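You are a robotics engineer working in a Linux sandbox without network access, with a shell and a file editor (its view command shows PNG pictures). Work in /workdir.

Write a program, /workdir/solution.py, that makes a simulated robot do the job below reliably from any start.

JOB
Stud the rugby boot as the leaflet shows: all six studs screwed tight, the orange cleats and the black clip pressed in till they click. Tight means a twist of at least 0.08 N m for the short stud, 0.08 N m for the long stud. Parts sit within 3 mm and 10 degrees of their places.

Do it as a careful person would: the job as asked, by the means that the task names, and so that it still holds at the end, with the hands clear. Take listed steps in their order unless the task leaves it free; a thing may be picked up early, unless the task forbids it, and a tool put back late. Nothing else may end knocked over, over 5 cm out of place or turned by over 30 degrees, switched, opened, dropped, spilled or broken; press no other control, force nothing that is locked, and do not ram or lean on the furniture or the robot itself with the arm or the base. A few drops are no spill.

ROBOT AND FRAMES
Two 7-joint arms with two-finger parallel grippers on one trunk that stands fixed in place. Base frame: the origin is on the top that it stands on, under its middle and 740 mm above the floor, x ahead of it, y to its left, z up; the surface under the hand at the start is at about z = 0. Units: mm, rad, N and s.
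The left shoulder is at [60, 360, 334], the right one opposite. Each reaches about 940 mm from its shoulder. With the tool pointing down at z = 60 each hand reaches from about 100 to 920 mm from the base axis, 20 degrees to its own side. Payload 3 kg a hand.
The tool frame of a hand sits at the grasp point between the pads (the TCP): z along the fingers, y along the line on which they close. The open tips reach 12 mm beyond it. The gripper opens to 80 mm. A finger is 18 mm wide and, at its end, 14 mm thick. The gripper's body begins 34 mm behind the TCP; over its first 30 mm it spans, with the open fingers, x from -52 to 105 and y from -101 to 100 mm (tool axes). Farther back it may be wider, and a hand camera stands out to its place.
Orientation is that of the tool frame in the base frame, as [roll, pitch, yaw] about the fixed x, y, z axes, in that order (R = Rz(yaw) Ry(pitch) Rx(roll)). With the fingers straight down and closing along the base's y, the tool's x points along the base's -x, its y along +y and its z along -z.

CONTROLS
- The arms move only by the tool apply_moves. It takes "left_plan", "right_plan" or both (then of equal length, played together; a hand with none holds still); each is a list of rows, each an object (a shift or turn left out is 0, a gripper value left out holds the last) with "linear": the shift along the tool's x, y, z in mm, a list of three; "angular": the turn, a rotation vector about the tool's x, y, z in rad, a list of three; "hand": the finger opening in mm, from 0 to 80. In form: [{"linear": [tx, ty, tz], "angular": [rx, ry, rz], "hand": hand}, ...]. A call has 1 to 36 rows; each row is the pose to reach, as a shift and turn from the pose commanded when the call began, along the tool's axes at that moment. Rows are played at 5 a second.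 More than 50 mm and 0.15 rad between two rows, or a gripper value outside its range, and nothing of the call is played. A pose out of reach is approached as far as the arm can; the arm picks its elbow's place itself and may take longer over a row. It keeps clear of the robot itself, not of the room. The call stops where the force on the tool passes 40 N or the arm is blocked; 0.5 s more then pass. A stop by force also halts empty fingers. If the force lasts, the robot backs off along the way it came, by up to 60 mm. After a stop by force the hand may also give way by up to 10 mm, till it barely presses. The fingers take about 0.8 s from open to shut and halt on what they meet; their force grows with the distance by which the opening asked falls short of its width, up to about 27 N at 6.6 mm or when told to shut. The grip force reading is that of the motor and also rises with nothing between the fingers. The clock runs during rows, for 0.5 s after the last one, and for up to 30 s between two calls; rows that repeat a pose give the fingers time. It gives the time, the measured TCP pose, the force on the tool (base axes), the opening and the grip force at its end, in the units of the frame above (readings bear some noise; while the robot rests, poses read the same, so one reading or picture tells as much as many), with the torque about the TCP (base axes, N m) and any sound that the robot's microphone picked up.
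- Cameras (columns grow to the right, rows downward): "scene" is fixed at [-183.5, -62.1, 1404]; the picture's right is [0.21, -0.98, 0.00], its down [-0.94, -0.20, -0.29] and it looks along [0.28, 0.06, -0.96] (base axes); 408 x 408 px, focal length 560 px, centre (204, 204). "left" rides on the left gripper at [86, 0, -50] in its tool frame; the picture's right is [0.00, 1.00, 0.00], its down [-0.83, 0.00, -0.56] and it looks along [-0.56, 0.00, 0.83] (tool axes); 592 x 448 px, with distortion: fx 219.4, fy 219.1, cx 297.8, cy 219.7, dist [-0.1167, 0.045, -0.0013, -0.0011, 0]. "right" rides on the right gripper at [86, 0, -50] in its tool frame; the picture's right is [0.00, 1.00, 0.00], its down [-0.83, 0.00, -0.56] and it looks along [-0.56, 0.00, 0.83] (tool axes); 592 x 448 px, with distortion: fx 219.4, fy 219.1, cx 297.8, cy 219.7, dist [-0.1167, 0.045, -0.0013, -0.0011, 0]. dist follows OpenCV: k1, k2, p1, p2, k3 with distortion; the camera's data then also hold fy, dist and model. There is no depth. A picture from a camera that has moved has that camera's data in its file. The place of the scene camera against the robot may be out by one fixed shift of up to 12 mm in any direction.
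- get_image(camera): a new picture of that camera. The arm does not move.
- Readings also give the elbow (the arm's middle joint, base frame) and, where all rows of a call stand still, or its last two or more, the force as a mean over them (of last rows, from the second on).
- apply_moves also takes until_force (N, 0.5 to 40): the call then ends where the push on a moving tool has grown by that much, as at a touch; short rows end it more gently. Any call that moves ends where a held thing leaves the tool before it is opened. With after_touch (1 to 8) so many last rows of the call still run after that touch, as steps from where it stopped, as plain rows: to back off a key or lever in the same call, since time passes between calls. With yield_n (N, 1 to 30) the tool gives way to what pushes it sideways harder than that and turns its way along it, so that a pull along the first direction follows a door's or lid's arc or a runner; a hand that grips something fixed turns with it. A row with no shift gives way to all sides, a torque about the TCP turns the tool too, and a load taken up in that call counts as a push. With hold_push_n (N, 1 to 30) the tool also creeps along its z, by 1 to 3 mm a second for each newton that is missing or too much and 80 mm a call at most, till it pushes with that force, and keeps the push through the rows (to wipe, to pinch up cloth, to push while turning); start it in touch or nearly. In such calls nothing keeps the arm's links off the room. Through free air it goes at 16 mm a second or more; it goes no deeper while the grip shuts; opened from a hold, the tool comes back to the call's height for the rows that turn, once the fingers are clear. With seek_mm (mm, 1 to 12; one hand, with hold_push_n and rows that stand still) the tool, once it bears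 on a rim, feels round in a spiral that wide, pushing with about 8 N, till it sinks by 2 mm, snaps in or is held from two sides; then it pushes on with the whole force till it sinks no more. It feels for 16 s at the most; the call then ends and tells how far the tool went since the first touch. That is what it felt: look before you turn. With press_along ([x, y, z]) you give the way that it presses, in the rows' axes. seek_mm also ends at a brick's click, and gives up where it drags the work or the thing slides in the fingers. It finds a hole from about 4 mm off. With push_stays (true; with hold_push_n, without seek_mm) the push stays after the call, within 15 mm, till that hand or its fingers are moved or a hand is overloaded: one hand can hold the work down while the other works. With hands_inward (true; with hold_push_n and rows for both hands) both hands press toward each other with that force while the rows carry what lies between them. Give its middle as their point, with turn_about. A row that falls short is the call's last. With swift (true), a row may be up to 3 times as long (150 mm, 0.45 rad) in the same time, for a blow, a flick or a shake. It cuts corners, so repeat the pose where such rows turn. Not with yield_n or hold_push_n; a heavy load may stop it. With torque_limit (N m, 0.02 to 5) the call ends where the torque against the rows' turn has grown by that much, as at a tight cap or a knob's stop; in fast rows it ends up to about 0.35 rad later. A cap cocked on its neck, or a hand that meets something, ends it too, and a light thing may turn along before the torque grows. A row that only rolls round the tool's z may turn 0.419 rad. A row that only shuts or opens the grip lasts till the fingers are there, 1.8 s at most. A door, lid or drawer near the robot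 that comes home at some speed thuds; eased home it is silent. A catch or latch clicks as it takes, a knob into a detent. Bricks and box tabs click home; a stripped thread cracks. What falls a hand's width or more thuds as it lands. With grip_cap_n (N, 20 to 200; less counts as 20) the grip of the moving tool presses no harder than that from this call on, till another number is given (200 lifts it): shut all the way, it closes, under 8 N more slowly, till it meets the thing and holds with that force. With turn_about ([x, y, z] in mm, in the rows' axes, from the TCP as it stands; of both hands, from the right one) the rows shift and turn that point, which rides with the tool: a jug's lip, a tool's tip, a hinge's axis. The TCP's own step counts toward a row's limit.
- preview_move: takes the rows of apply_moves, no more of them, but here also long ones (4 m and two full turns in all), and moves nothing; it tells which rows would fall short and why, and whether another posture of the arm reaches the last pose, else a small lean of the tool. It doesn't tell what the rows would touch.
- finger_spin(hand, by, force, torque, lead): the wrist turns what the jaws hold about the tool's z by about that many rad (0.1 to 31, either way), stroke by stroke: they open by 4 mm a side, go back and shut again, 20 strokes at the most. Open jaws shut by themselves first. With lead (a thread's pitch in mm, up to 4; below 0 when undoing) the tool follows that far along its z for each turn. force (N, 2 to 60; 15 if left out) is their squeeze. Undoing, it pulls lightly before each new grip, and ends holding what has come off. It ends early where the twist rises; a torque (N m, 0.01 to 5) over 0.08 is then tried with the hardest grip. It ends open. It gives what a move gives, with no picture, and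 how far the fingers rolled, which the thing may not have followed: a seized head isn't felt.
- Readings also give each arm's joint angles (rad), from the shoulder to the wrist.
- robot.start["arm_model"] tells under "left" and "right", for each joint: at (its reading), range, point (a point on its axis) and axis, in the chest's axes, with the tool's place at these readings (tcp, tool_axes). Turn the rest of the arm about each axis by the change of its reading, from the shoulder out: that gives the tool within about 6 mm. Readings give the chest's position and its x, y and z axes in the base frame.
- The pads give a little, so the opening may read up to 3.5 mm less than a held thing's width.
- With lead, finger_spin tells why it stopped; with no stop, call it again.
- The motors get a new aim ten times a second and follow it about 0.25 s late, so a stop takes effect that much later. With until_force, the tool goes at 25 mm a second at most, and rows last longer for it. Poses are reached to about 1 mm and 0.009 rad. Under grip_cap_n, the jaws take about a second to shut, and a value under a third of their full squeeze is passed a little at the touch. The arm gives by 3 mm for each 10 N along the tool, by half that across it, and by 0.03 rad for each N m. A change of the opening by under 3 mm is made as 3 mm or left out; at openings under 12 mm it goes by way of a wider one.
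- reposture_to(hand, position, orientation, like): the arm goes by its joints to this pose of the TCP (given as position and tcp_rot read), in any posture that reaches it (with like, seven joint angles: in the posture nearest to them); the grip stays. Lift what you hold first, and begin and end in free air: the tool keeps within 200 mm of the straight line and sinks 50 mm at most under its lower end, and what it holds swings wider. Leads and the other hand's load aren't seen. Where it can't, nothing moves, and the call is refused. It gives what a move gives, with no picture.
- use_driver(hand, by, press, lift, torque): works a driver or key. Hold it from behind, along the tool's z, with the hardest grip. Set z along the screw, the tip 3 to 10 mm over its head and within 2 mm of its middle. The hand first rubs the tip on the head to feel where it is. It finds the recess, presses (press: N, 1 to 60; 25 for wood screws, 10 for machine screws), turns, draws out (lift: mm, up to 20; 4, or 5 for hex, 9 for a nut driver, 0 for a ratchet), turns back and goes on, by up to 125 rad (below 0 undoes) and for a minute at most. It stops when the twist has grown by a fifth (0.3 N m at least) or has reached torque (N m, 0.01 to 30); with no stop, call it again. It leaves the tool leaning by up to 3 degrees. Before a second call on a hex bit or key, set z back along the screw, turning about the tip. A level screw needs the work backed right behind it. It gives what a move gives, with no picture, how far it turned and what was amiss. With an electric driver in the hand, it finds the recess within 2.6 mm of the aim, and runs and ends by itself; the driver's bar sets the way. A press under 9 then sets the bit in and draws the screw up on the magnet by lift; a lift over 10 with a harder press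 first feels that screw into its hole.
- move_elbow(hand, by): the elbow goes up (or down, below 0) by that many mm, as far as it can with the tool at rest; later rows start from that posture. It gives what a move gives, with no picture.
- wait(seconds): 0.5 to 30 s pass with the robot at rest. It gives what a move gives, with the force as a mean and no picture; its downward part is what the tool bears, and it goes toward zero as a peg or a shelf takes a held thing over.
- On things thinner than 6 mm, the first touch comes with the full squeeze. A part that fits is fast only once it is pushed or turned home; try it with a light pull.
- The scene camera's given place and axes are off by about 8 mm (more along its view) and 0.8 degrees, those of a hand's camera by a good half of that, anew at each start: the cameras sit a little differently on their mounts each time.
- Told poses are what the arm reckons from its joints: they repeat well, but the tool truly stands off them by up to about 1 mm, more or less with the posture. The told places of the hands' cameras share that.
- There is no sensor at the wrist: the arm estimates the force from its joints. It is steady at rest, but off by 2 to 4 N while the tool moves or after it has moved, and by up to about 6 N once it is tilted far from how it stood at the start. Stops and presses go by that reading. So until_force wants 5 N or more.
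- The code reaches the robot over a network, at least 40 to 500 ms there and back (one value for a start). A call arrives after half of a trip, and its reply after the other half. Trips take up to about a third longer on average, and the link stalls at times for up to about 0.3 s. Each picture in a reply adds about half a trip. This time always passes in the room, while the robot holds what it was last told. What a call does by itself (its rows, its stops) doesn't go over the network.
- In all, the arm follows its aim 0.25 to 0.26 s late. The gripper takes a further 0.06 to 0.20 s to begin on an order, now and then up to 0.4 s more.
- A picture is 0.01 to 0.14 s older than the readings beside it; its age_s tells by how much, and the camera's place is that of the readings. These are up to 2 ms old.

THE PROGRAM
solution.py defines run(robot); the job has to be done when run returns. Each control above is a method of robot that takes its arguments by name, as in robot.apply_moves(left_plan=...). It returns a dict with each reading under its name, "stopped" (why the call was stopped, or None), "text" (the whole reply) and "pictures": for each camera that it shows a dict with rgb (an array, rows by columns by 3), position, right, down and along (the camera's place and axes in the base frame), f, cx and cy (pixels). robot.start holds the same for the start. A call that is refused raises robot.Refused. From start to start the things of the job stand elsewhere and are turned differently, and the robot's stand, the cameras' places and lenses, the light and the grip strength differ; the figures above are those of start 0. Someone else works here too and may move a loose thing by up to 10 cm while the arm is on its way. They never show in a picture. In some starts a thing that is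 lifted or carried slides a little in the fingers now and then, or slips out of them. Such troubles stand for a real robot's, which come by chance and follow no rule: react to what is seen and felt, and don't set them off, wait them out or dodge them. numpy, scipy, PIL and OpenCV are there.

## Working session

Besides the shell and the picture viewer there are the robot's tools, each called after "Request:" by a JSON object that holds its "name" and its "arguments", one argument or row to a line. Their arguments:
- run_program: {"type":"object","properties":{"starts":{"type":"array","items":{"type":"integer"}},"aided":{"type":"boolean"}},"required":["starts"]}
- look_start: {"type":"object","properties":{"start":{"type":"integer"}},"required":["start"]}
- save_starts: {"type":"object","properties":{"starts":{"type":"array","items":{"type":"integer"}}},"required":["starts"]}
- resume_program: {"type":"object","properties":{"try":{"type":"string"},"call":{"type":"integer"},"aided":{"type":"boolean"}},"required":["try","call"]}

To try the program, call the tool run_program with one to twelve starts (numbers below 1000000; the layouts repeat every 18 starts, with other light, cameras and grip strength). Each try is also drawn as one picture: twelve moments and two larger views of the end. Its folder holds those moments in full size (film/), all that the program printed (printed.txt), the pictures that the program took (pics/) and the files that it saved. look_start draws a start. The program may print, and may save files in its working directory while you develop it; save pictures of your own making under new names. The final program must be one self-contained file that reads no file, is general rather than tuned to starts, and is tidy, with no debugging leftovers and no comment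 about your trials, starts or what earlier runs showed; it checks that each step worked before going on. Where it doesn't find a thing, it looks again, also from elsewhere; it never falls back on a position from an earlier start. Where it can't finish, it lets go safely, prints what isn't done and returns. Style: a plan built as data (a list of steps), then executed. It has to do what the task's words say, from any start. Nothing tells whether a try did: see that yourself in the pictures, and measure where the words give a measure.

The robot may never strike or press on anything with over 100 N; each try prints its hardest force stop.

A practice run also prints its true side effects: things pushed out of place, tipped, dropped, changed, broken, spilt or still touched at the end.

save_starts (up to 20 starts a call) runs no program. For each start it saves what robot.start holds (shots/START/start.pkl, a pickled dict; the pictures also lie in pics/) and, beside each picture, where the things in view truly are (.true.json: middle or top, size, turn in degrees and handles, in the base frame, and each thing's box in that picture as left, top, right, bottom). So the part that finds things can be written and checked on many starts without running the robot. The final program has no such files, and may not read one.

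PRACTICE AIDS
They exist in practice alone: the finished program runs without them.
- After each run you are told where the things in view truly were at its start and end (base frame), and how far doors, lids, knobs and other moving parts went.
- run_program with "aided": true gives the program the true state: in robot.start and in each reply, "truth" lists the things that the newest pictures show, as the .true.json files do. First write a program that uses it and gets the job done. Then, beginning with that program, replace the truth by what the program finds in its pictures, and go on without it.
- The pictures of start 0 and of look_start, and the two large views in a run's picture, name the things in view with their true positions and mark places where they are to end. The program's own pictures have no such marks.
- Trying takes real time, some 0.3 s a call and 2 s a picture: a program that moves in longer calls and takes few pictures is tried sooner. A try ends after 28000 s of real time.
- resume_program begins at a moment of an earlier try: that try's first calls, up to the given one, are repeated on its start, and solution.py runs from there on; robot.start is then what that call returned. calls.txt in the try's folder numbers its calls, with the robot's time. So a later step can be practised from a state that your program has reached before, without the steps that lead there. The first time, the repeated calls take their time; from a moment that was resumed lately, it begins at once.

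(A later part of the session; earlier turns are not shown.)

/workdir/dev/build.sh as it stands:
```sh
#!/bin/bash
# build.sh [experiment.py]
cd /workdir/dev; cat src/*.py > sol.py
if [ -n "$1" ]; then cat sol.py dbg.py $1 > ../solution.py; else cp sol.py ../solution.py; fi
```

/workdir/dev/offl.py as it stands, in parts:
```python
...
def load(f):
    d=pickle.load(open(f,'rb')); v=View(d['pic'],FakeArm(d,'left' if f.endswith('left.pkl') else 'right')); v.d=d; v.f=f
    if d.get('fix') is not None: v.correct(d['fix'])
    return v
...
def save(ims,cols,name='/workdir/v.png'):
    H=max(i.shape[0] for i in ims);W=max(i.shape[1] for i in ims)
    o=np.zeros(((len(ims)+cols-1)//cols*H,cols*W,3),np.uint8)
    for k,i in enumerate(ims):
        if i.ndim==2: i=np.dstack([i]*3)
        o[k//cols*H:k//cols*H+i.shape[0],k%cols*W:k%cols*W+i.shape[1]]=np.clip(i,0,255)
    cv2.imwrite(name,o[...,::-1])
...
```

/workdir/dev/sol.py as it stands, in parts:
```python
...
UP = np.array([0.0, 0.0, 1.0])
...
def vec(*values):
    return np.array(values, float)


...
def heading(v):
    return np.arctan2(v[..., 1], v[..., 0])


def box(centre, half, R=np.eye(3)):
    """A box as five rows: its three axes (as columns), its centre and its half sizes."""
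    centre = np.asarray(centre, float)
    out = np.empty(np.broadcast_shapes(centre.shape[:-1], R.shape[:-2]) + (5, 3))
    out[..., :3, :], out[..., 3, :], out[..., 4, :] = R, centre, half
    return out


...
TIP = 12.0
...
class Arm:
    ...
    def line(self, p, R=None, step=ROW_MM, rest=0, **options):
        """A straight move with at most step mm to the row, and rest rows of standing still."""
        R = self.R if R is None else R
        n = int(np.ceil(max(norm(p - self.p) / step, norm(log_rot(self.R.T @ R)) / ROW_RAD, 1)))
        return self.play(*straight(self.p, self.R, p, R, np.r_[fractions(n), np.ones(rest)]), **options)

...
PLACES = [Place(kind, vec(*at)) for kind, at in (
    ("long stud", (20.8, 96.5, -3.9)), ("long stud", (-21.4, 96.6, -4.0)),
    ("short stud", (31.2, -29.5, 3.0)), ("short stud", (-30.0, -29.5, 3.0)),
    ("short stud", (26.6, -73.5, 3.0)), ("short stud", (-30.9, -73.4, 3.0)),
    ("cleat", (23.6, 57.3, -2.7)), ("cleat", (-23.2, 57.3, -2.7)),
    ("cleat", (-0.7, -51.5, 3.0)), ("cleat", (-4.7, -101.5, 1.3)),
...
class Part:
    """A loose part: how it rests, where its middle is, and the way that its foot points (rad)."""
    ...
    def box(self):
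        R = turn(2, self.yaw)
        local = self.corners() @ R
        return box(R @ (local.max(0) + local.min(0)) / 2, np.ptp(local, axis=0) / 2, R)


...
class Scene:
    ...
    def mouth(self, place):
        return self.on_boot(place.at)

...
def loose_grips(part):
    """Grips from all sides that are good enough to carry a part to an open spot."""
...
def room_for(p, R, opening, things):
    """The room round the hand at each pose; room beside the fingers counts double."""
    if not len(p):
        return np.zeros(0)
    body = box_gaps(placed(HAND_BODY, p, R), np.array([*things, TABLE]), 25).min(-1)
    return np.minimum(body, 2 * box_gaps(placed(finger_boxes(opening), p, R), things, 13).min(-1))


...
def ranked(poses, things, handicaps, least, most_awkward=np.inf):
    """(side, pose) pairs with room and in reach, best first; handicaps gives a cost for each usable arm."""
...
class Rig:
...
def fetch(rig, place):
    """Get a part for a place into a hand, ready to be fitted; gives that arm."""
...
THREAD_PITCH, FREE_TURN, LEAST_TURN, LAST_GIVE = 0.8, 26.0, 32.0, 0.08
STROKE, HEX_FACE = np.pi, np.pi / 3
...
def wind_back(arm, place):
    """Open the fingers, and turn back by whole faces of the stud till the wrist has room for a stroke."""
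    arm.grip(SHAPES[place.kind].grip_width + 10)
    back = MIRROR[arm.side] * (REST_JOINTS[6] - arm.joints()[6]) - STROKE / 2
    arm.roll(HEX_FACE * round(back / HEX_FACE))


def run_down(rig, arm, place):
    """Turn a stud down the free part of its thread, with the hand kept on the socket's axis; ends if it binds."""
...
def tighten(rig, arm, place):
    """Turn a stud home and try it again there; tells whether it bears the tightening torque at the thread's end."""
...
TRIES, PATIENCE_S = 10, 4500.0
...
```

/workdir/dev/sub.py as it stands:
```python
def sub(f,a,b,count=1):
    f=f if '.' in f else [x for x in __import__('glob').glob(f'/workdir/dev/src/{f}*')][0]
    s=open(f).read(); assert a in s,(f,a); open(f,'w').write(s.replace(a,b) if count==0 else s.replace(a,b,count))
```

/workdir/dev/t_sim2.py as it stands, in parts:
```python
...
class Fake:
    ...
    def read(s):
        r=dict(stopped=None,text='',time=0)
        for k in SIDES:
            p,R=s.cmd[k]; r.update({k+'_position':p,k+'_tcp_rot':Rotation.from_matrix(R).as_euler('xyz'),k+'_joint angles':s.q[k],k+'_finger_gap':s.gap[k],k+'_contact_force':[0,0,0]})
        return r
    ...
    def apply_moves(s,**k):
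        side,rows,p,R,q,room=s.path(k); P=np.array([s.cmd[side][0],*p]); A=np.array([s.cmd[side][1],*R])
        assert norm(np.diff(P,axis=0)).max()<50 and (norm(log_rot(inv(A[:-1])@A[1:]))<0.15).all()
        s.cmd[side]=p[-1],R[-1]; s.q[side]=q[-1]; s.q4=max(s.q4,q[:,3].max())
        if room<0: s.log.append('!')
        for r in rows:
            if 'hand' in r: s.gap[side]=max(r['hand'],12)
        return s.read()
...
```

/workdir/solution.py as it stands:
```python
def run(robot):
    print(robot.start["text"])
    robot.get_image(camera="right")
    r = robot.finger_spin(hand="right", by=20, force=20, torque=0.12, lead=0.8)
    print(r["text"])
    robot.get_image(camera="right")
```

Request:
{"name": "resume_program", "arguments": {
  "try": "040_start119",
  "call": 316
}}

```text
start 119: the program ran to its end; ended at 547 s after 3 calls; force stops 0; side effects: bt boot is still touched; picture: runs/041_start119/film.png
truly, at the start (base frame, mm): long stud middle [222.0, -22.0, 8.0], turned 0.0 degrees; long stud middle [266.0, 233.0, 8.0], turned -95.0 degrees; short stud middle [498.0, 276.0, 8.0], turned -166.0 degrees; short stud middle [439.0, 2.0, 8.0], turned 47.0 degrees; short stud middle [284.0, 164.0, 8.0], turned -98.0 degrees; short stud middle [474.0, 87.0, 8.0], turned 176.0 degrees; grip cleat middle [157.0, -131.0, 6.0], turned -146.0 degrees; grip cleat middle [382.0, -299.0, 6.0], turned -110.0 degrees; grip cleat middle [275.0, -64.0, 6.0], turned -7.0 degrees; grip cleat middle [488.0, -41.0, 6.0], turned -29.0 degrees; shank clip middle [153.0, -55.0, 8.0], turned -23.0 degrees; leaflet middle [623.0, 50.0, 133.0], turned -90.0 degrees; parts bin middle [601.0, 495.0, 63.0], turned -87.0 degrees; rugby boot middle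 [356.0, 50.0, 79.0], turned -90.0 degrees; stud holder middle [366.0, 285.0, 8.0], turned -90.0 degrees
truly, at the end (base frame, mm): long stud middle [389.0, 146.0, 130.0], turned 92.0 degrees; long stud middle [348.0, 143.0, 138.0], turned -60.0 degrees; short stud middle [498.0, 276.0, 8.0], turned -166.0 degrees; short stud middle [439.0, 2.0, 8.0], turned 47.0 degrees; short stud middle [284.0, 164.0, 8.0], turned -98.0 degrees; short stud middle [474.0, 87.0, 8.0], turned 176.0 degrees; grip cleat middle [157.0, -131.0, 6.0], turned -146.0 degrees; grip cleat middle [382.0, -299.0, 6.0], turned -110.0 degrees; grip cleat middle [275.0, -64.0, 6.0], turned -7.0 degrees; grip cleat middle [488.0, -41.0, 6.0], turned -29.0 degrees; shank clip middle [153.0, -55.0, 8.0], turned -23.0 degrees; rugby boot middle [364.0, 54.0, 75.0], turned -87.0 degrees; stud holder middle [366.0, 285.0, 8.0], turned -90.0 degrees; leaflet middle [623.0, 50.0, 133.0], turned -90.0 degrees; parts bin middle [601.0, 495.0, 63.0], turned -87.0 degrees; cleat holder middle [366.0, -190.0, 8.0], turned -90.0 degrees
time: 519.9
left_position: [433.0, 474.3, 339.9]
left_tcp_rot: [-3.14, 0.0, 2.686]
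left_contact_force: [3.1, 1.5, -0.2]
left_moment: [0.12, -0.02, -0.09]
left_finger_gap: 18.7
left_finger_force: 0.1
left_joint angles: [-0.176, -0.494, -0.113, 2.541, -0.059, 1.093, -0.703]
left_elbow: [-17.8, 356.0, 650.9]
right_position: [335.9, 146.8, 131.3]
right_tcp_rot: [3.136, 0.002, 0.382]
right_contact_force: [-2.2, -1.0, 0.4]
right_moment: [0.04, -0.33, 0.11]
right_finger_gap: 25.5
right_finger_force: 0.0
right_joint angles: [0.298, 0.536, 0.787, 2.091, -0.567, 0.744, -2.072]
right_elbow: [245.0, -242.0, 576.2]
right joints allow a turn about the tool's z of: [5.061, -1.745]
chest position: [0.1, 0.1, 334.1]
chest axes: [[1.0, 0.0, -0.0001], [0.0, 1.0, 0.0], [0.0001, 0.0, 1.0]]
time: 546.4
left_position: [433.0, 474.3, 339.9]
left_tcp_rot: [-3.14, 0.0, 2.686]
left_contact_force: [2.9, 1.8, 0.2]
left_mean force: [2.86, 1.75, 0.17]
left_moment: [0.08, -0.06, -0.12]
left_finger_gap: 18.7
left_finger_force: 0.0
left_joint angles: [-0.176, -0.494, -0.113, 2.541, -0.059, 1.093, -0.703]
left_elbow: [-17.8, 356.0, 650.9]
right_position: [335.6, 143.5, 138.6]
right_tcp_rot: [3.112, -0.007, -3.086]
right_contact_force: [-2.0, 6.0, -1.2]
right_mean force: [-2.33, 4.34, -0.82]
right_moment: [0.22, -0.35, 0.07]
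right_finger_gap: 23.5
right_finger_force: 0.0
right_joint angles: [1.182, 0.354, -0.113, 2.15, 0.105, 0.621, 0.934]
right_elbow: [139.1, -191.0, 602.0]
chest position: [0.1, 0.1, 334.1]
chest axes: [[1.0, 0.0, 0.0], [0.0, 1.0, 0.0], [0.0, 0.0, 1.0]]
fingers rolled: 4.782
strokes: 4
stopped: the twist at the wrist rose to the torque asked for
```

```bash
cd /workdir/runs/041_start119; python3 - <<'E'
from PIL import Image
import glob
n=sorted(glob.glob('pics/*right.png')); print(n)
n=n[-2:]
W=Image.new('RGB',(592*2,448))
for i,x in enumerate(n): W.paste(Image.open(x),(592*i,0))
W.save('/tmp/m.png')
E
cd /workdir/runs; ls -d 037_start*; grep -h -i -E "finger_spin" 037_start*/printed.txt | cut -c1-260 | head -70; ls 0*_start{12,30,48,66}/*.state | tail -20
```

```text
['pics/357_right.png', 'pics/360_right.png']
037_start105
037_start57
037_start64
037_start67
037_start71
037_start72
037_start73
037_start79
037_start80
037_start81
037_start87
037_start90
032_start48/state_0908.state
032_start48/state_0995.state
033_start12/state_0000.state
033_start12/state_0065.state
033_start12/state_0155.state
033_start12/state_0249.state
033_start12/state_0351.state
035_start66/state_0000.state
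035_start66/state_0065.state
035_start66/state_0178.state
035_start66/state_0246.state
035_start66/state_0337.state
035_start66/state_0425.state
035_start66/state_0583.state
035_start66/state_0728.state
035_start66/state_0817.state
035_start66/state_0905.state
035_start66/state_0975.state
035_start66/state_1067.state
035_start66/state_1151.statels: cannot access '0*_start30/*.state': No such file or directory
```

View /tmp/m.png

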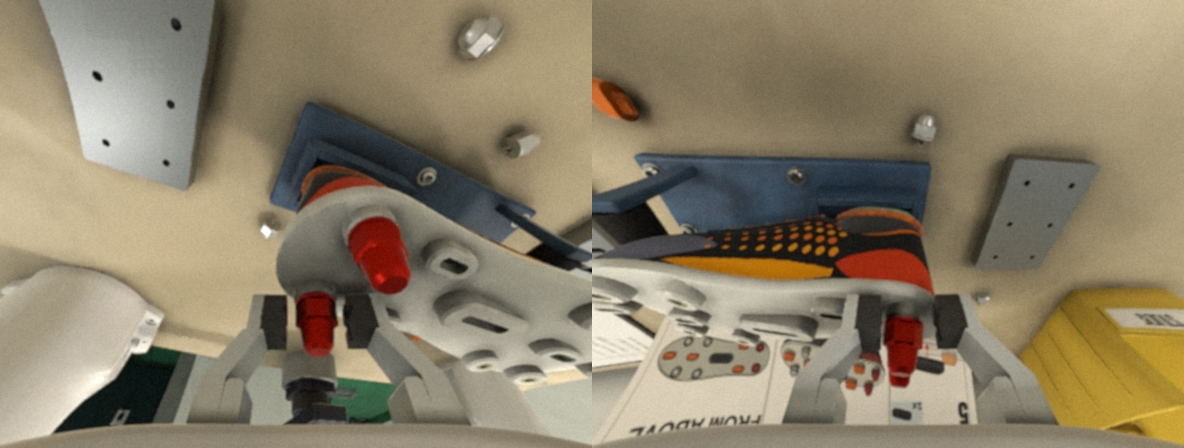

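```bash
cd /workdir/runs; ls 037_start64 | head -8; cat ../dev/log2.py | head -40; grep -h -B1 -A1 -E "spin" 037_start64/*.txt | grep -v "^--" | cut -c1-220 | grep -v " s finger_spin\| s apply_moves\| s preview" | head -30
cd /workdir/dev; cat > t_120.py <<'E'
__name__='x'
exec(open('/workdir/dev/t_sim2.py').read())
_p2=pick
def pick(rig,arm,part,g,final): print(arm.side,g.p.round(),'pi %.2f hd %4.0f op %.0f w %.0f c %.1f'%(np.arcsin(g.R[2,0]),np.degrees(heading(g.R[:,0])),g.opening,g.width,g.cost),rig.tight_corner); return _p2(rig,arm,part,g,final)
d=pickle.load(open('/workdir/runs/035_start66/state_1151.state','rb')); s=d['scene']
S=Scene(**{**s,'parts':[Part(**p) for p in s['parts']],'fitted':[PLACES[k] for k in s['fitted']]}); rig=Rig(Fake()); rig.scene=S; rig.n=12
print(S.boot.round(),S.jig.round(),[(p.kind,p.xy.round(),round(np.degrees(p.yaw)),p.rest) for p in S.parts])
part=[p for p in S.parts if p.kind=='cleat'][0]; S.parts=[p for p in S.parts if p is part or p.kind=='clip']
x,y,a=map(float,sys.argv[1:4]); part.xy=vec(x,y); part.yaw=np.radians(a); t0=time.time(); part.floor=0; part.moves=0
try: fetch(rig,PLACES[9])
except Trouble as t: print(t)
print(*rig.robot.log,time.time()-t0)
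E
./build.sh; cp ../solution.py /tmp/sol_cur.py; head -8 offl.py
(timeout 100 python3 t_120.py 284 26 -145 > /tmp/o1.txt 2>&1 &) ; timeout 100 python3 t_120.py 298 25 -172 ; sleep 1; cat /tmp/o1.txt
```

```text
0007_sweep_left.pkl
0011_sweep_left.pkl
0015_sweep_left.pkl
0021_sweep_right.pkl
0025_sweep_right.pkl
0029_sweep_right.pkl
0033_find_boot_right.pkl
0037_find_boot_right.pkl
import inspect as I
_ask=Rig.ask
def ask(s,name,**k):
    r=_ask(s,name,**k); s.calls=getattr(s,'calls',0)+1
    if name=='get_image': return r
    with open('log.txt','a') as f:
        if name=='preview_move':
            if 'fall short' in r['text']: print('## preview',s.calls,list(k)[0],r['text'].replace('\n',' ')[:400],file=f)
            return r
        s.last=r; side=k.get('hand') or ('left' if 'left_plan' in k else 'right')
        where='>'.join(f.function for f in I.stack(0)[1:7][::-1] if f.function not in('play','call','run','<module>'))
        print(s.calls,name[:5],where,st(s.arms[side]),s.arms[side].joints(),[e[:100] for e in extra(r) if 'head pan' not in e] or '',file=f)
    return r
Rig.ask=ask
# offline world from saved truth
import sys; sys.path.insert(0,'/workdir/dev')
exec(open('/workdir/dev/sol.py').read()); exec(open('/workdir/dev/dbg.py').read())
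from layouts import things as _things
BOOTS={1:(306,-100),4:(356,-50),13:(356,50)}
ODD={(12,'cleat holder'):dict(centre=[295,-150,8],yaw=-110),(17,'stud holder'):dict(centre=[345,215,8],yaw=-105)}
def layout(n):
    T=_things(n); names=[t['name'] for t in T]
[350.  51. 123.  -0.  -0.  -7.] [356.  51. 124.   0.   0.   0.] []
[350.  51. 123.  -0.  -0.  -7.] [356.  51. 124.   0.   0.   0.] []
Traceback (most recent call last):
  File "/workdir/dev/t_120.py", line 8, in <module>
    part=[p for p in S.parts if p.kind=='cleat'][0]; S.parts=[p for p in S.parts if p is part or p.kind=='clip']
         ~~~~~~~~~~~~~~~~~~~~~~~~~~~~~~~~~~~~~~~^^^
IndexError: list index out of range
Traceback (most recent call last):
  File "/workdir/dev/t_120.py", line 8, in <module>
    part=[p for p in S.parts if p.kind=='cleat'][0]; S.parts=[p for p in S.parts if p is part or p.kind=='clip']
         ~~~~~~~~~~~~~~~~~~~~~~~~~~~~~~~~~~~~~~~^^^
IndexError: list index out of range
```

```bash
cd /workdir/dev; sed -i "s/^part=\[p for.*/part=Part('cleat','lying',vec(0,0),0.0); S.parts=[part]; S.fitted=list(PLACES[:9])/" t_120.py
(timeout 100 python3 t_120.py 284 26 -145 > /tmp/o1.txt 2>&1 &) ; (timeout 100 python3 t_120.py 298 25 -172 > /tmp/o2.txt 2>&1 &)
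cd ../runs; for d in 037_start64 037_start67 037_start80 037_start87; do grep -h -B1 -E "^[0-9]+ finge" $d/log.txt | grep -v "^--" | cut -c1-250 | head -12; done; sleep 8; cat /tmp/o1.txt /tmp/o2.txt
```

```text
197 apply screw_in>run_down>wind_back>roll right p=[375.6 246.8 135. ] gap=25.9 F=[-0.3 -0.2 -0.6] t=330.0 [ 0.5   0.8   0.72  1.63 -0.62  0.95 -2.08] 
198 finge carry_out>carry_out>screw_in>tighten right p=[376.7 246.5 134.5] gap=25.2 F=[ 1.6 -0.6  0. ] t=365.6 [ 0.74  0.69  0.41  1.65 -0.34  0.87 -0.35] ['fingers rolled: 7.767', 'strokes: 5', 'stopped: the twist at the wrist rose to the torque ask
439 apply screw_in>run_down>wind_back>roll right p=[334.7 246.7 135. ] gap=25.9 F=[ 1.4 -0.5 -1.4] t=723.1 [ 0.5   0.76  0.75  1.72 -0.62  0.92 -2.01] 
440 finge carry_out>carry_out>screw_in>tighten right p=[333.9 246.9 134.5] gap=25.2 F=[-0.4  1.  -0.7] t=758.7 [ 0.67  0.67  0.54  1.74 -0.42  0.84 -1.2 ] ['fingers rolled: 8.203', 'strokes: 5', 'stopped: the twist at the wrist rose to the torque ask
574 apply screw_in>run_down>wind_back>roll right p=[381.8 118.9 142.6] gap=25.9 F=[-0.8 -1.4 -0.2] t=960.4 [ 0.32  0.46  0.67  2.1  -0.43  0.72 -2.5 ] 
575 finge carry_out>carry_out>screw_in>tighten right p=[381.9 119.5 142. ] gap=25.2 F=[-1.2 -0.8 -1.1] t=996.2 [ 0.87  0.36  0.11  2.12 -0.07  0.67 -0.64] ['fingers rolled: 8.29', 'strokes: 5', 'stopped: the twist at the wrist rose to the torque aske
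734 apply screw_in>run_down>wind_back>roll right p=[320.5 123.9 141.8] gap=25.9 F=[ 0.5 -1.8 -2. ] t=1240.8 [ 0.33  0.4   0.74  2.21 -0.43  0.67 -2.08] 
735 finge carry_out>carry_out>screw_in>tighten right p=[319.3 124.5 141. ] gap=25.2 F=[-1.8 -1.   0.9] t=1276.2 [ 0.43  0.37  0.64  2.22 -0.35  0.65 -1.22] ['fingers rolled: 7.837', 'strokes: 5', 'stopped: the twist at the wrist rose to the torque as
875 apply screw_in>run_down>wind_back>roll right p=[374.2  77.  141.6] gap=25.9 F=[-1.5 -1.3 -1.3] t=1480.9 [ 0.27  0.35  0.67  2.25 -0.36  0.65 -2.42] 
876 finge carry_out>carry_out>screw_in>tighten right p=[374.9  77.2 140.3] gap=25.2 F=[-0.4 -2.5  0.3] t=1517.7 [ 0.68  0.28  0.26  2.26 -0.14  0.62  0.55] ['fingers rolled: 9.809', 'strokes: 5', 'stopped: the twist at the wrist rose to the torque as
1054 apply screw_in>run_down>wind_back>roll right p=[317.9  80.5 141.3] gap=25.9 F=[ 0.1  0.6 -0.2] t=1777.8 [ 0.34  0.27  0.68  2.35 -0.3   0.6  -2.  ] 
1055 finge carry_out>carry_out>screw_in>tighten right p=[317.5  79.9 140.3] gap=25.2 F=[-0.3 -1.5  0.7] t=1814.3 [ 0.53  0.24  0.49  2.37 -0.19  0.57 -0.39] ['fingers rolled: 8.831', 'strokes: 5', 'stopped: the twist at the wrist rose to the torque a
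191 apply screw_in>run_down>wind_back>roll right p=[377.  146.5 133.5] gap=25.7 F=[ 0.3 -0.5 -1.4] t=336.9 [ 0.25  0.59  0.8   2.02 -0.6   0.78 -2.11] 
192 finge carry_out>carry_out>screw_in>tighten right p=[378.2 146.7 132.3] gap=25.0 F=[ 0.4 -0.3 -0.9] t=372.8 [ 0.76  0.44  0.26  2.04 -0.16  0.68 -0.47] ['fingers rolled: 7.924', 'strokes: 5', 'stopped: the twist at the wrist rose to the torque ask
370 apply screw_in>run_down>wind_back>roll right p=[336.  146.5 133.8] gap=25.7 F=[-0.9  0.4 -2.1] t=660.6 [ 0.33  0.51  0.75  2.1  -0.53  0.72 -2.1 ] 
371 finge carry_out>carry_out>screw_in>tighten right p=[335.6 146.9 132.6] gap=25.0 F=[ 0.6  1.6 -1.6] t=696.6 [ 0.95  0.38  0.12  2.12 -0.08  0.64 -0.41] ['fingers rolled: 7.924', 'strokes: 5', 'stopped: the twist at the wrist rose to the torque ask
492 apply screw_in>run_down>wind_back>roll left p=[380.3  18.5 140.4] gap=25.7 F=[ 0.1 -0.9 -0.3] t=900.0 [ 0.52  0.12  0.29  2.51 -0.07  0.53  1.19] 
493 finge carry_out>carry_out>screw_in>tighten left p=[381.2  18.1 139. ] gap=25.0 F=[2.2 0.8 1.1] t=927.9 [-0.05  0.18  0.84  2.49 -0.27  0.55 -2.67] ['fingers rolled: 7.365', 'strokes: 4', 'stopped: the twist at the wrist rose to the torque asked f
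620 apply screw_in>run_down>wind_back>roll left p=[319.8  22.7 141.9] gap=25.7 F=[0.6 1.1 0.3] t=1133.7 [ 0.43  0.01  0.48  2.64 -0.01  0.49  1.23] 
621 finge carry_out>carry_out>screw_in>tighten left p=[319.3  22.5 141.2] gap=25.0 F=[0.5 0.3 0. ] t=1169.7 [0.45 0.01 0.47 2.65 0.   0.49 0.36] ['fingers rolled: 8.011', 'strokes: 5', 'stopped: the twist at the wrist rose to the torque asked for']
744 apply screw_in>run_down>wind_back>roll right p=[372.8 -25.1 138.4] gap=25.7 F=[ 1.4 -0.1 -1. ] t=1358.5 [ 0.18  0.12  0.62  2.54 -0.14  0.52 -2.54] 
745 finge carry_out>carry_out>screw_in>tighten right p=[373.7 -26.5 138.4] gap=25.0 F=[ 0.5  1.3 -1.3] t=1394.9 [ 0.25  0.11  0.55  2.54 -0.1   0.51 -1.7 ] ['fingers rolled: 8.011', 'strokes: 5', 'stopped: the twist at the wrist rose to the torque as
871 apply screw_in>run_down>wind_back>roll left p=[315.6 -20.8 138.8] gap=25.7 F=[0.7 0.6 0. ] t=1602.7 [ 0.34  0.12  0.62  2.54 -0.13  0.51  0.31] 
872 finge carry_out>carry_out>screw_in>tighten left p=[313.5 -19.7 138.9] gap=25.0 F=[1.3 0.6 0.8] t=1638.2 [ 0.28  0.12  0.68  2.54 -0.15  0.52 -0.56] ['fingers rolled: 7.837', 'strokes: 5', 'stopped: the twist at the wrist rose to the torque asked 
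193 apply screw_in>run_down>wind_back>roll right p=[326.8  96.7 133.6] gap=25.7 F=[-0.8 -1.   0. ] t=287.1 [ 0.46  0.32  0.56  2.29 -0.3   0.61 -2.26] 
194 finge carry_out>carry_out>screw_in>tighten right p=[328.7  96.9 132.9] gap=25.0 F=[-0.9 -0.7  0.4] t=324.5 [ 1.22  0.27 -0.17  2.29  0.07  0.58 -0.68] ['fingers rolled: 8.098', 'strokes: 5', 'stopped: the twist at the wrist rose to the torque ask
399 apply screw_in>run_down>wind_back>roll left p=[287.   96.  136.1] gap=25.7 F=[-0.4 -1.8  3. ] t=615.2 [ 0.24 -0.21  0.71  2.88  0.32  0.44  1.02] 
400 finge carry_out>carry_out>screw_in>tighten left p=[284.8  96.4 135.6] gap=24.8 F=[-0.7 -2.2  0.8] t=651.7 [ 0.44 -0.19  0.48  2.89  0.19  0.43  0.13] ['fingers rolled: 8.186', 'strokes: 5', 'stopped: the twist at the wrist rose to the torque aske
538 apply screw_in>run_down>wind_back>roll right p=[329.5 -32.5 140.6] gap=25.7 F=[-0.8 -1.9 -1.3] t=865.8 [ 0.43  0.01  0.46  2.65 -0.    0.49 -2.58] 
539 finge carry_out>carry_out>screw_in>tighten right p=[328.6 -32.1 138.5] gap=25.0 F=[-0.9 -1.8 -0.2] t=902.3 [ 0.43  0.01  0.45  2.65  0.    0.47 -0.66] ['fingers rolled: 9.18', 'strokes: 5', 'stopped: the twist at the wrist rose to the torque aske
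678 apply screw_in>run_down>wind_back>roll right p=[267.  -26.3 140.9] gap=25.7 F=[-0.9 -1.4 -0.1] t=1102.3 [ 0.69 -0.07  0.33  2.75  0.04  0.46 -2.35] 
679 finge carry_out>carry_out>screw_in>tighten right p=[266.3 -25.7 139.5] gap=25.0 F=[-0.9 -0.5 -0.8] t=1139.4 [ 0.51 -0.07  0.52  2.75  0.07  0.46  0.5 ] ['fingers rolled: 9.634', 'strokes: 5', 'stopped: the twist at the wrist rose to the torque as
816 apply screw_in>run_down>wind_back>roll left p=[323.4 -75.5 141.1] gap=25.7 F=[-0.3 -0.6  1.4] t=1341.4 [ 0.59  0.22  0.42  2.37 -0.17  0.57  0.43] 
817 finge carry_out>carry_out>screw_in>tighten left p=[322.3 -75.3 141.4] gap=25.0 F=[-1.3 -0.8  1.1] t=1377.8 [ 0.45  0.24  0.57  2.37 -0.26  0.58 -0.45] ['fingers rolled: 8.011', 'strokes: 5', 'stopped: the twist at the wrist rose to the torque ask
956 apply screw_in>run_down>wind_back>roll right p=[264.7 -71.3 140.8] gap=25.7 F=[-0.1 -1.2 -0.1] t=1576.6 [ 0.67 -0.18  0.32  2.87  0.12  0.44 -1.94] 
957 finge carry_out>carry_out>screw_in>tighten right p=[264.3 -70.7 140. ] gap=25.0 F=[-1.4 -0.5 -0.4] t=1613.1 [ 0.36 -0.21  0.67  2.86  0.27  0.46  0.27] ['fingers rolled: 9.355', 'strokes: 5', 'stopped: the twist at the wrist rose to the torque as
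234 apply screw_in>run_down>wind_back>roll left p=[277.7  96.  133.5] gap=25.8 F=[-0.6 -0.4 -0.9] t=358.2 [ 0.2  -0.23  0.79  2.9   0.4   0.44  0.98] 
235 finge carry_out>carry_out>screw_in>tighten left p=[278.9  97.2 132.1] gap=25.1 F=[ 0.9 -0.9 -1.5] t=394.4 [ 0.57 -0.18  0.35  2.91  0.18  0.4  -0.79] ['fingers rolled: 7.749', 'strokes: 5', 'stopped: the twist at the wrist rose to the torque aske
515 apply screw_in>run_down>wind_back>roll right p=[237.3  97.5 133. ] gap=25.8 F=[ 1.3 -1.9  0.3] t=823.4 [ 0.35  0.27  0.82  2.42 -0.38  0.57 -2.05] 
516 finge carry_out>carry_out>screw_in>tighten right p=[240.3  98.4 133.1] gap=25.1 F=[ 1.4 -1.2 -0.1] t=860.6 [ 0.49  0.24  0.68  2.42 -0.29  0.54 -1.07] ['fingers rolled: 8.098', 'strokes: 5', 'stopped: the twist at the wrist rose to the torque ask
676 apply screw_in>run_down>wind_back>roll right p=[278.7 -33.5 140.6] gap=25.8 F=[ 0.9 -0.2 -2.2] t=1117.6 [ 0.68 -0.07  0.31  2.75  0.07  0.46 -2.52] 
677 finge carry_out>carry_out>screw_in>tighten right p=[278.8 -33.2 138.8] gap=25.1 F=[ 1.6 -0.8 -0.6] t=1155.1 [ 0.2  -0.09  0.81  2.75  0.16  0.45 -0.63] ['fingers rolled: 8.098', 'strokes: 5', 'stopped: the twist at the wrist rose to the torque as
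809 apply screw_in>run_down>wind_back>roll left p=[217.5 -26.1 139.8] gap=25.8 F=[ 0.2 -0.1  0.4] t=1347.2 [ 0.59 -0.01  0.6   2.68  0.02  0.46  0.39] 
810 finge carry_out>carry_out>screw_in>tighten left p=[217.3 -26.1 139.5] gap=25.1 F=[1.5 0.1 0.5] t=1383.3 [ 0.6  -0.01  0.59  2.68  0.01  0.47 -0.47] ['fingers rolled: 7.767', 'strokes: 5', 'stopped: the twist at the wrist rose to the torque asked 
958 apply screw_in>run_down>wind_back>roll right p=[269.  -76.3 140.6] gap=25.8 F=[-0.9 -0.9 -0.2] t=1602.3 [ 0.83 -0.18  0.12  2.88  0.05  0.44 -1.98] 
959 finge carry_out>carry_out>screw_in>tighten right p=[268.5 -76.1 138.5] gap=25.1 F=[ 0.9 -1.9  0.5] t=1638.1 [ 0.57 -0.18  0.41  2.88  0.18  0.43 -0.74] ['fingers rolled: 7.575', 'strokes: 5', 'stopped: the twist at the wrist rose to the torque as
1149 apply screw_in>run_down>wind_back>roll left p=[212.3 -69.7 141.2] gap=25.8 F=[-2.7 -0.7 -1.7] t=1919.8 [ 0.65  0.09  0.57  2.55 -0.1   0.5   0.52] 
1150 finge carry_out>carry_out>screw_in>tighten left p=[211.2 -69.2 140.1] gap=25.1 F=[-0.1 -1.7 -0.4] t=1955.5 [ 0.31  0.13  0.89  2.55 -0.19  0.51 -1.33] ['fingers rolled: 7.767', 'strokes: 5', 'stopped: the twist at the wrist rose to the torque as
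```

```bash
cat /tmp/o1.txt /tmp/o2.txt; cat > /workdir/solution.py <<'E'
def show(tag, r):
    print(tag, r["time"], r["right_position"], r["right_tcp_rot"], r["right_contact_force"], r["right_moment"], r["right_finger_gap"], r["right_joint angles"], r.get("fingers rolled"), r.get("strokes"), r["stopped"])
def run(robot):
    show("start", robot.start)
    show("up", robot.apply_moves(right_plan=[{"linear": [0, 0, -2]}]))
    show("spin", robot.finger_spin(hand="right", by=20, force=20, torque=0.12, lead=0.8))
E
```

```text
[350.  51. 123.  -0.  -0.  -7.] [356.  51. 124.   0.   0.   0.] []
left [267.  37.  18.] pi 0.84 hd   27 op 68 w 24 c 19.4 False
right [ 433. -139.   16.] pi 0.09 hd  -60 op 19 w 14 c 1.5 False
l19a r2F 11.709043502807617
[350.  51. 123.  -0.  -0.  -7.] [356.  51. 124.   0.   0.   0.] []
no hand has room to grip the cleat at [298.  25.]
16.74293279647827
```

Request:
{"name": "resume_program", "arguments": {
  "try": "040_start119",
  "call": 316
}}

```text
start 119: the program ran to its end; ended at 558 s after 2 calls; force stops 0; side effects: none; picture: runs/042_start119/film.png
truly, at the start (base frame, mm): long stud middle [222.0, -22.0, 8.0], turned 0.0 degrees; long stud middle [266.0, 233.0, 8.0], turned -95.0 degrees; short stud middle [498.0, 276.0, 8.0], turned -166.0 degrees; short stud middle [439.0, 2.0, 8.0], turned 47.0 degrees; short stud middle [284.0, 164.0, 8.0], turned -98.0 degrees; short stud middle [474.0, 87.0, 8.0], turned 176.0 degrees; grip cleat middle [157.0, -131.0, 6.0], turned -146.0 degrees; grip cleat middle [382.0, -299.0, 6.0], turned -110.0 degrees; grip cleat middle [275.0, -64.0, 6.0], turned -7.0 degrees; grip cleat middle [488.0, -41.0, 6.0], turned -29.0 degrees; shank clip middle [153.0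, -55.0, 8.0], turned -23.0 degrees; leaflet middle [623.0, 50.0, 133.0], turned -90.0 degrees; parts bin middle [601.0, 495.0, 63.0], turned -87.0 degrees; rugby boot middle [356.0, 50.0, 79.0], turned -90.0 degrees; stud holder middle [366.0, 285.0, 8.0], turned -90.0 degrees
truly, at the end (base frame, mm): long stud middle [377.0, 145.0, 127.0], turned 85.0 degrees; long stud middle [335.0, 148.0, 127.0], turned 87.0 degrees; short stud middle [498.0, 276.0, 8.0], turned -166.0 degrees; short stud middle [439.0, 2.0, 8.0], turned 47.0 degrees; short stud middle [284.0, 164.0, 8.0], turned -98.0 degrees; short stud middle [474.0, 87.0, 8.0], turned 176.0 degrees; grip cleat middle [157.0, -131.0, 6.0], turned -146.0 degrees; grip cleat middle [275.0, -64.0, 6.0], turned -7.0 degrees; grip cleat middle [488.0, -41.0, 6.0], turned -29.0 degrees; shank clip middle [153.0, -55.0, 8.0], turned -23.0 degrees; rugby boot middle [349.0, 50.0, 79.0], turned -94.0 degrees; stud holder middle [366.0, 285.0, 8.0], turned -90.0 degrees; leaflet middle [623.0, 50.0, 133.0], turned -90.0 degrees; parts bin middle [601.0, 495.0, 63.0], turned -87.0 degrees; cleat holder middle [366.0, -190.0, 8.0], turned -90.0 degrees
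start 519.9 [335.9, 146.8, 131.3] [3.136, 0.002, 0.382] [-2.2, -1.0, 0.4] [0.04, -0.33, 0.11] 25.5 [0.298, 0.536, 0.787, 2.091, -0.567, 0.744, -2.072] None None None
up 520.7 [336.0, 146.9, 133.7] [3.138, 0.002, 0.375] [-2.0, -1.0, -0.4] [0.04, -0.29, 0.11] 25.5 [0.297, 0.531, 0.791, 2.091, -0.562, 0.745, -2.068] None None None
spin 557.6 [336.2, 147.0, 134.2] [-3.142, -0.003, -0.567] [-1.0, -0.7, 0.3] [0.03, -0.1, 0.13] 25.1 [0.435, 0.468, 0.644, 2.105, -0.438, 0.702, -1.204] 7.837 5 the twist at the wrist rose to the torque asked for
```

```bash
cd /workdir/runs; python3 - <<'E'
import re,glob,numpy as np
out=[]
for f in glob.glob('037_start*/log.txt'):
    mz=None; prev=None
    for l in open(f):
        m=re.search(r'p=\[([^\]]*)\]',l)
        if not m: continue
        z=float(m.group(1).split()[2])
        if 'insert' in l and 'measure_boot' in l: mz=z-70
        if ' finge ' in l and 'run_down' in prev[1]: out.append((round(prev[0]-mz,1),round(mz,1)))
        prev=(z,l)
out=np.array(out); 
for s in (out[:,1]<122,out[:,1]>=122): print(np.sort(out[s,0]),out[s,1].min(),out[s,1].max())
E
cd /workdir/dev; python3 - <<'E'
from sub import sub
sub('85','''    """Turn a stud down the free part of its thread, with the hand kept on the socket's axis; ends if it binds."""
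    start, first, binds = arm.p, rig.turned[place], 0
    wind_back(arm, place)
    while rig.turned[place] < FREE_TURN and binds < 2:
        arm.line(start - UP * THREAD_PITCH * (rig.turned[place] - first + STROKE) / (2 * np.pi))
''','''    """Turn a stud down the free part of its thread, with the fingers kept on the socket's axis and clear of its rim."""
    start, first, binds = arm.p, rig.turned[place], 0
    lowest = rig.scene.mouth(place)[2] + TIP + RIM_CLEARANCE
    wind_back(arm, place)
    while rig.turned[place] < FREE_TURN and binds < 2:
        sunk = THREAD_PITCH * (rig.turned[place] - first + STROKE) / (2 * np.pi)
        arm.line(np.r_[start[:2], max(start[2] - sunk, lowest)])
''')
sub('85','STROKE, HEX_FACE = np.pi, np.pi / 3\n','STROKE, HEX_FACE = np.pi, np.pi / 3\nRIM_CLEARANCE = 3.0\n')
sub('90','TRIES, PATIENCE_S = 10, 4500.0','TRIES, PATIENCE_S = 10, 3300.0')
E
grep -n "^TIP\b\|^TIP =\|TIP," src/*.py | head -3; sed -n 1,30p src/45_boot.py; cat > e.py <<'E'
def run(robot):
    rig = Rig(robot); arm = rig.arms["right"]; place = PLACES[1]
    rig.scene.boot = vec(356, 50, 124, 0, 0, -5)
    rig.scene.boot[2] += 119.1 - rig.scene.mouth(place)[2]
    rig.turned[place] = 25.0
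    run_down(rig, arm, place); print(arm.p, rig.turned[place]); rig.turned[place] += 3.3
    print(tighten(rig, arm, place), arm.p, rig.turned[place])
E
./build.sh e.py
```

```text
src/20_kin.py:12:TIP = 12.0


# ---------------------------------------------------------------- the boot

@dataclass(eq=False)
class Place:
    """A socket or slot: the part that it takes, and its mouth in the boot's frame (heel toward +y)."""
    kind: str
    at: np.ndarray


PLACES = [Place(kind, vec(*at)) for kind, at in (
    ("long stud", (20.8, 96.5, -3.9)), ("long stud", (-21.4, 96.6, -4.0)),
    ("short stud", (31.2, -29.5, 3.0)), ("short stud", (-30.0, -29.5, 3.0)),
    ("short stud", (26.6, -73.5, 3.0)), ("short stud", (-30.9, -73.4, 3.0)),
    ("cleat", (23.6, 57.3, -2.7)), ("cleat", (-23.2, 57.3, -2.7)),
    ("cleat", (-0.7, -51.5, 3.0)), ("cleat", (-4.7, -101.5, 1.3)),
    ("clip", (2.2, 12.1, 1.4)))]
MOUTHS = {"long stud": (0.0, 4.5), "short stud": (0.0, 4.5), "cleat": (4.5, 2.7), "clip": (13.3, 2.7)}
SOLE_Z = 123.0


def boot_axes(pose):
    """Origin and axes of the boot from x, y, z (mm) and roll, pitch, yaw (0.01 rad)."""
    return pose[:3], turn(2, pose[5] / 100) @ turn(1, pose[4] / 100) @ turn(0, pose[3] / 100)


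def mouth_scores(view, points, pitch):
    """For each kind of place, how much each point of a grid on the sole looks like its mouth."""
    tone = tones(view.sample(points))
Traceback (most recent call last):
  File "<stdin>", line 10, in <module>
TypeError: unsupported operand type(s) for -: 'float' and 'NoneType'
```

Request:
{"name": "resume_program", "arguments": {
  "try": "040_start119",
  "call": 316
}}

```text
start 119: the program ran to its end; ended at 568 s after 9 calls; force stops 0; side effects: none; picture: runs/043_start119/film.png
truly, at the start (base frame, mm): long stud middle [222.0, -22.0, 8.0], turned 0.0 degrees; long stud middle [266.0, 233.0, 8.0], turned -95.0 degrees; short stud middle [498.0, 276.0, 8.0], turned -166.0 degrees; short stud middle [439.0, 2.0, 8.0], turned 47.0 degrees; short stud middle [284.0, 164.0, 8.0], turned -98.0 degrees; short stud middle [474.0, 87.0, 8.0], turned 176.0 degrees; grip cleat middle [157.0, -131.0, 6.0], turned -146.0 degrees; grip cleat middle [382.0, -299.0, 6.0], turned -110.0 degrees; grip cleat middle [275.0, -64.0, 6.0], turned -7.0 degrees; grip cleat middle [488.0, -41.0, 6.0], turned -29.0 degrees; shank clip middle [153.0, -55.0, 8.0], turned -23.0 degrees; leaflet middle [623.0, 50.0, 133.0], turned -90.0 degrees; parts bin middle [601.0, 495.0, 63.0], turned -87.0 degrees; rugby boot middle [356.0, 50.0, 79.0], turned -90.0 degrees; stud holder middle [366.0, 285.0, 8.0], turned -90.0 degrees
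truly, at the end (base frame, mm): long stud middle [377.0, 144.0, 127.0], turned 85.0 degrees; long stud middle [335.0, 147.0, 127.0], turned 85.0 degrees; short stud middle [498.0, 276.0, 8.0], turned -166.0 degrees; short stud middle [439.0, 2.0, 8.0], turned 47.0 degrees; short stud middle [284.0, 164.0, 8.0], turned -98.0 degrees; short stud middle [474.0, 87.0, 8.0], turned 176.0 degrees; grip cleat middle [157.0, -131.0, 6.0], turned -146.0 degrees; grip cleat middle [275.0, -64.0, 6.0], turned -7.0 degrees; grip cleat middle [488.0, -41.0, 6.0], turned -29.0 degrees; shank clip middle [153.0, -55.0, 8.0], turned -23.0 degrees; rugby boot middle [349.0, 49.0, 79.0], turned -94.0 degrees; stud holder middle [366.0, 285.0, 8.0], turned -90.0 degrees; leaflet middle [623.0, 50.0, 133.0], turned -90.0 degrees; parts bin middle [601.0, 495.0, 63.0], turned -87.0 degrees; cleat holder middle [366.0, -190.0, 8.0], turned -90.0 degrees
[335.9 146.8 134.1] 28.141592653589793
True [336.1 146.9 135. ] 36.188592653589794
```

```bash
cd /workdir/runs; python3 - <<'E'
import re,glob,numpy as np
out=[]
for f in glob.glob('037_start*/log.txt'):
    mz=None; prev=None
    for l in open(f):
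        m=re.search(r'p=\[([^\]]*)\]',l)
        if not m: continue
        z=float(m.group(1).split()[2])
        if 'measure_boot' in l: mz=z-70
        if ' finge ' in l and 'run_down' in prev[1] and mz: out.append((round(prev[0]-mz,1),round(mz,1)))
        prev=(z,l)
out=np.array(out); 
for s in (out[:,1]<123,out[:,1]>=123): print(np.sort(out[s,0]),out[s,1].min(),out[s,1].max())
E
cd /workdir/dev; ./build.sh; cat > t_120b.py <<'E'
__name__='x'
exec(open('/workdir/dev/t_sim2.py').read())
d=pickle.load(open('/workdir/runs/035_start66/state_1151.state','rb')); s=d['scene']
S=Scene(**{**s,'parts':[],'fitted':list(PLACES[:9])}); part=Part('cleat','lying',vec(0,0),0.0); S.parts=[part]
x,y,a,room=map(float,sys.argv[1:5]); part.xy=vec(x,y); part.yaw=np.radians(a); part.floor=0
things=S.things(part); slimmed = box(things[:, 3], things[:, 4] + min(room, 0) * vec(1, 1, 0), things[:, :3])
print(sys.argv[1:])
for side,g in islice(ranked(loose_grips(part),slimmed,{'left':0,'right':0},max(room,1)),8):
    print(side,g.p.round(),'pi %.2f hd %4.0f op %.0f w %.0f c %.1f'%(np.arcsin(g.R[2,0]),np.degrees(heading(g.R[:,0])),g.opening,g.width,g.cost), 'room',room_for(g.p[None],g.R[None],np.array([g.opening]),things).round(1))
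E
for a in "284 26 -145 4" "284 26 -145 1" "298 25 -172 -6" "298 25 -172 -14"; do (timeout 40 python3 t_120b.py $a > "/tmp/b_${a// /_}.txt" 2>&1 &); done; sleep 14; cat /tmp/b_*.txt; grep -h "fetch>free_up>relocate>pick" /workdir/runs/035_start66/log.txt /workdir/runs/032_start48/log.txt | grep -E "p=\[2[5-9][0-9.]* +[1-4][0-9]\." | cut -c1-200 | head -30
```

```text
[13.3 13.4 13.4 13.5 13.7 13.8 13.9 14.  14.2 14.6 14.6 14.8 14.9 14.9
 15.3 15.4 15.5 15.6 15.8 15.9 15.9 16.3 16.9 18. ] 117.0 120.9
[11.  12.5 12.6 12.7 12.8 12.9 13.  13.1 13.6 13.8 13.9 14.  14.1 14.1
 14.2 14.2 14.2 14.3 14.3 14.4 14.4 14.4 14.5 14.5 14.6 14.7 14.7 14.8
 14.8 14.8 15.1 15.1 15.1 15.2 15.5 15.5 15.5 15.6 15.6 15.8 15.8 15.9
 16.1 16.2 16.2 16.2] 125.0 128.2
['284', '26', '-145', '1']
left [267.  37.  18.] pi 0.84 hd   27 op 68 w 24 c 19.4 room [4.5]
left [264.  34.  18.] pi 0.84 hd   35 op 68 w 24 c 19.6 room [3.5]
right [267.  37.  18.] pi 0.84 hd   27 op 68 w 24 c 19.4 room [4.5]
right [268.  16.  18.] pi 0.84 hd  -40 op 67 w 23 c 25.6 room [2.]
right [275.  42.  18.] pi -0.54 hd -168 op 69 w 25 c 22.0 room [3.3]
right [275.  42.  18.] pi -0.50 hd -168 op 69 w 25 c 27.1 room [1.6]
left [270.  39.  18.] pi 0.84 hd   27 op 68 w 24 c 28.7 room [1.]
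left [272.  12.  18.] pi -0.50 hd  162 op 70 w 26 c 24.5 room [3.2]
['284', '26', '-145', '4']
left [267.  37.  18.] pi 0.84 hd   27 op 68 w 24 c 19.4 room [4.5]
right [267.  37.  18.] pi 0.84 hd   27 op 68 w 24 c 19.4 room [4.5]
right [269.  13.  18.] pi -0.54 hd  155 op 69 w 25 c 21.3 room [5.]
right [272.  12.  18.] pi -0.54 hd  162 op 70 w 26 c 23.6 room [4.9]
left [270.  13.  18.] pi -0.50 hd  155 op 69 w 25 c 21.2 room [4.1]
left [272.  12.  18.] pi -0.54 hd  162 op 70 w 26 c 23.6 room [4.9]
['298', '25', '-172', '-14']
right [286.  41.  18.] pi -0.46 hd -172 op 68 w 24 c 17.1 room [-9.1]
left [286.  40.  18.] pi 0.77 hd   30 op 69 w 25 c 19.2 room [-17.7]
left [286.  40.  18.] pi 0.84 hd   30 op 69 w 25 c 17.9 room [-18.]
right [286.  40.  18.] pi 0.77 hd   30 op 69 w 25 c 19.2 room [-17.7]
right [290.  42.  18.] pi -0.54 hd -172 op 68 w 24 c 15.1 room [-8.5]
right [286.  41.  18.] pi -0.50 hd -172 op 68 w 24 c 15.6 room [-7.1]
right [288.  24.  18.] pi -0.54 hd -172 op 37 w 24 c 15.7 room [-8.3]
right [285.  40.  18.] pi -0.50 hd -165 op 68 w 24 c 17.2 room [-9.2]
['298', '25', '-172', '-6']
```

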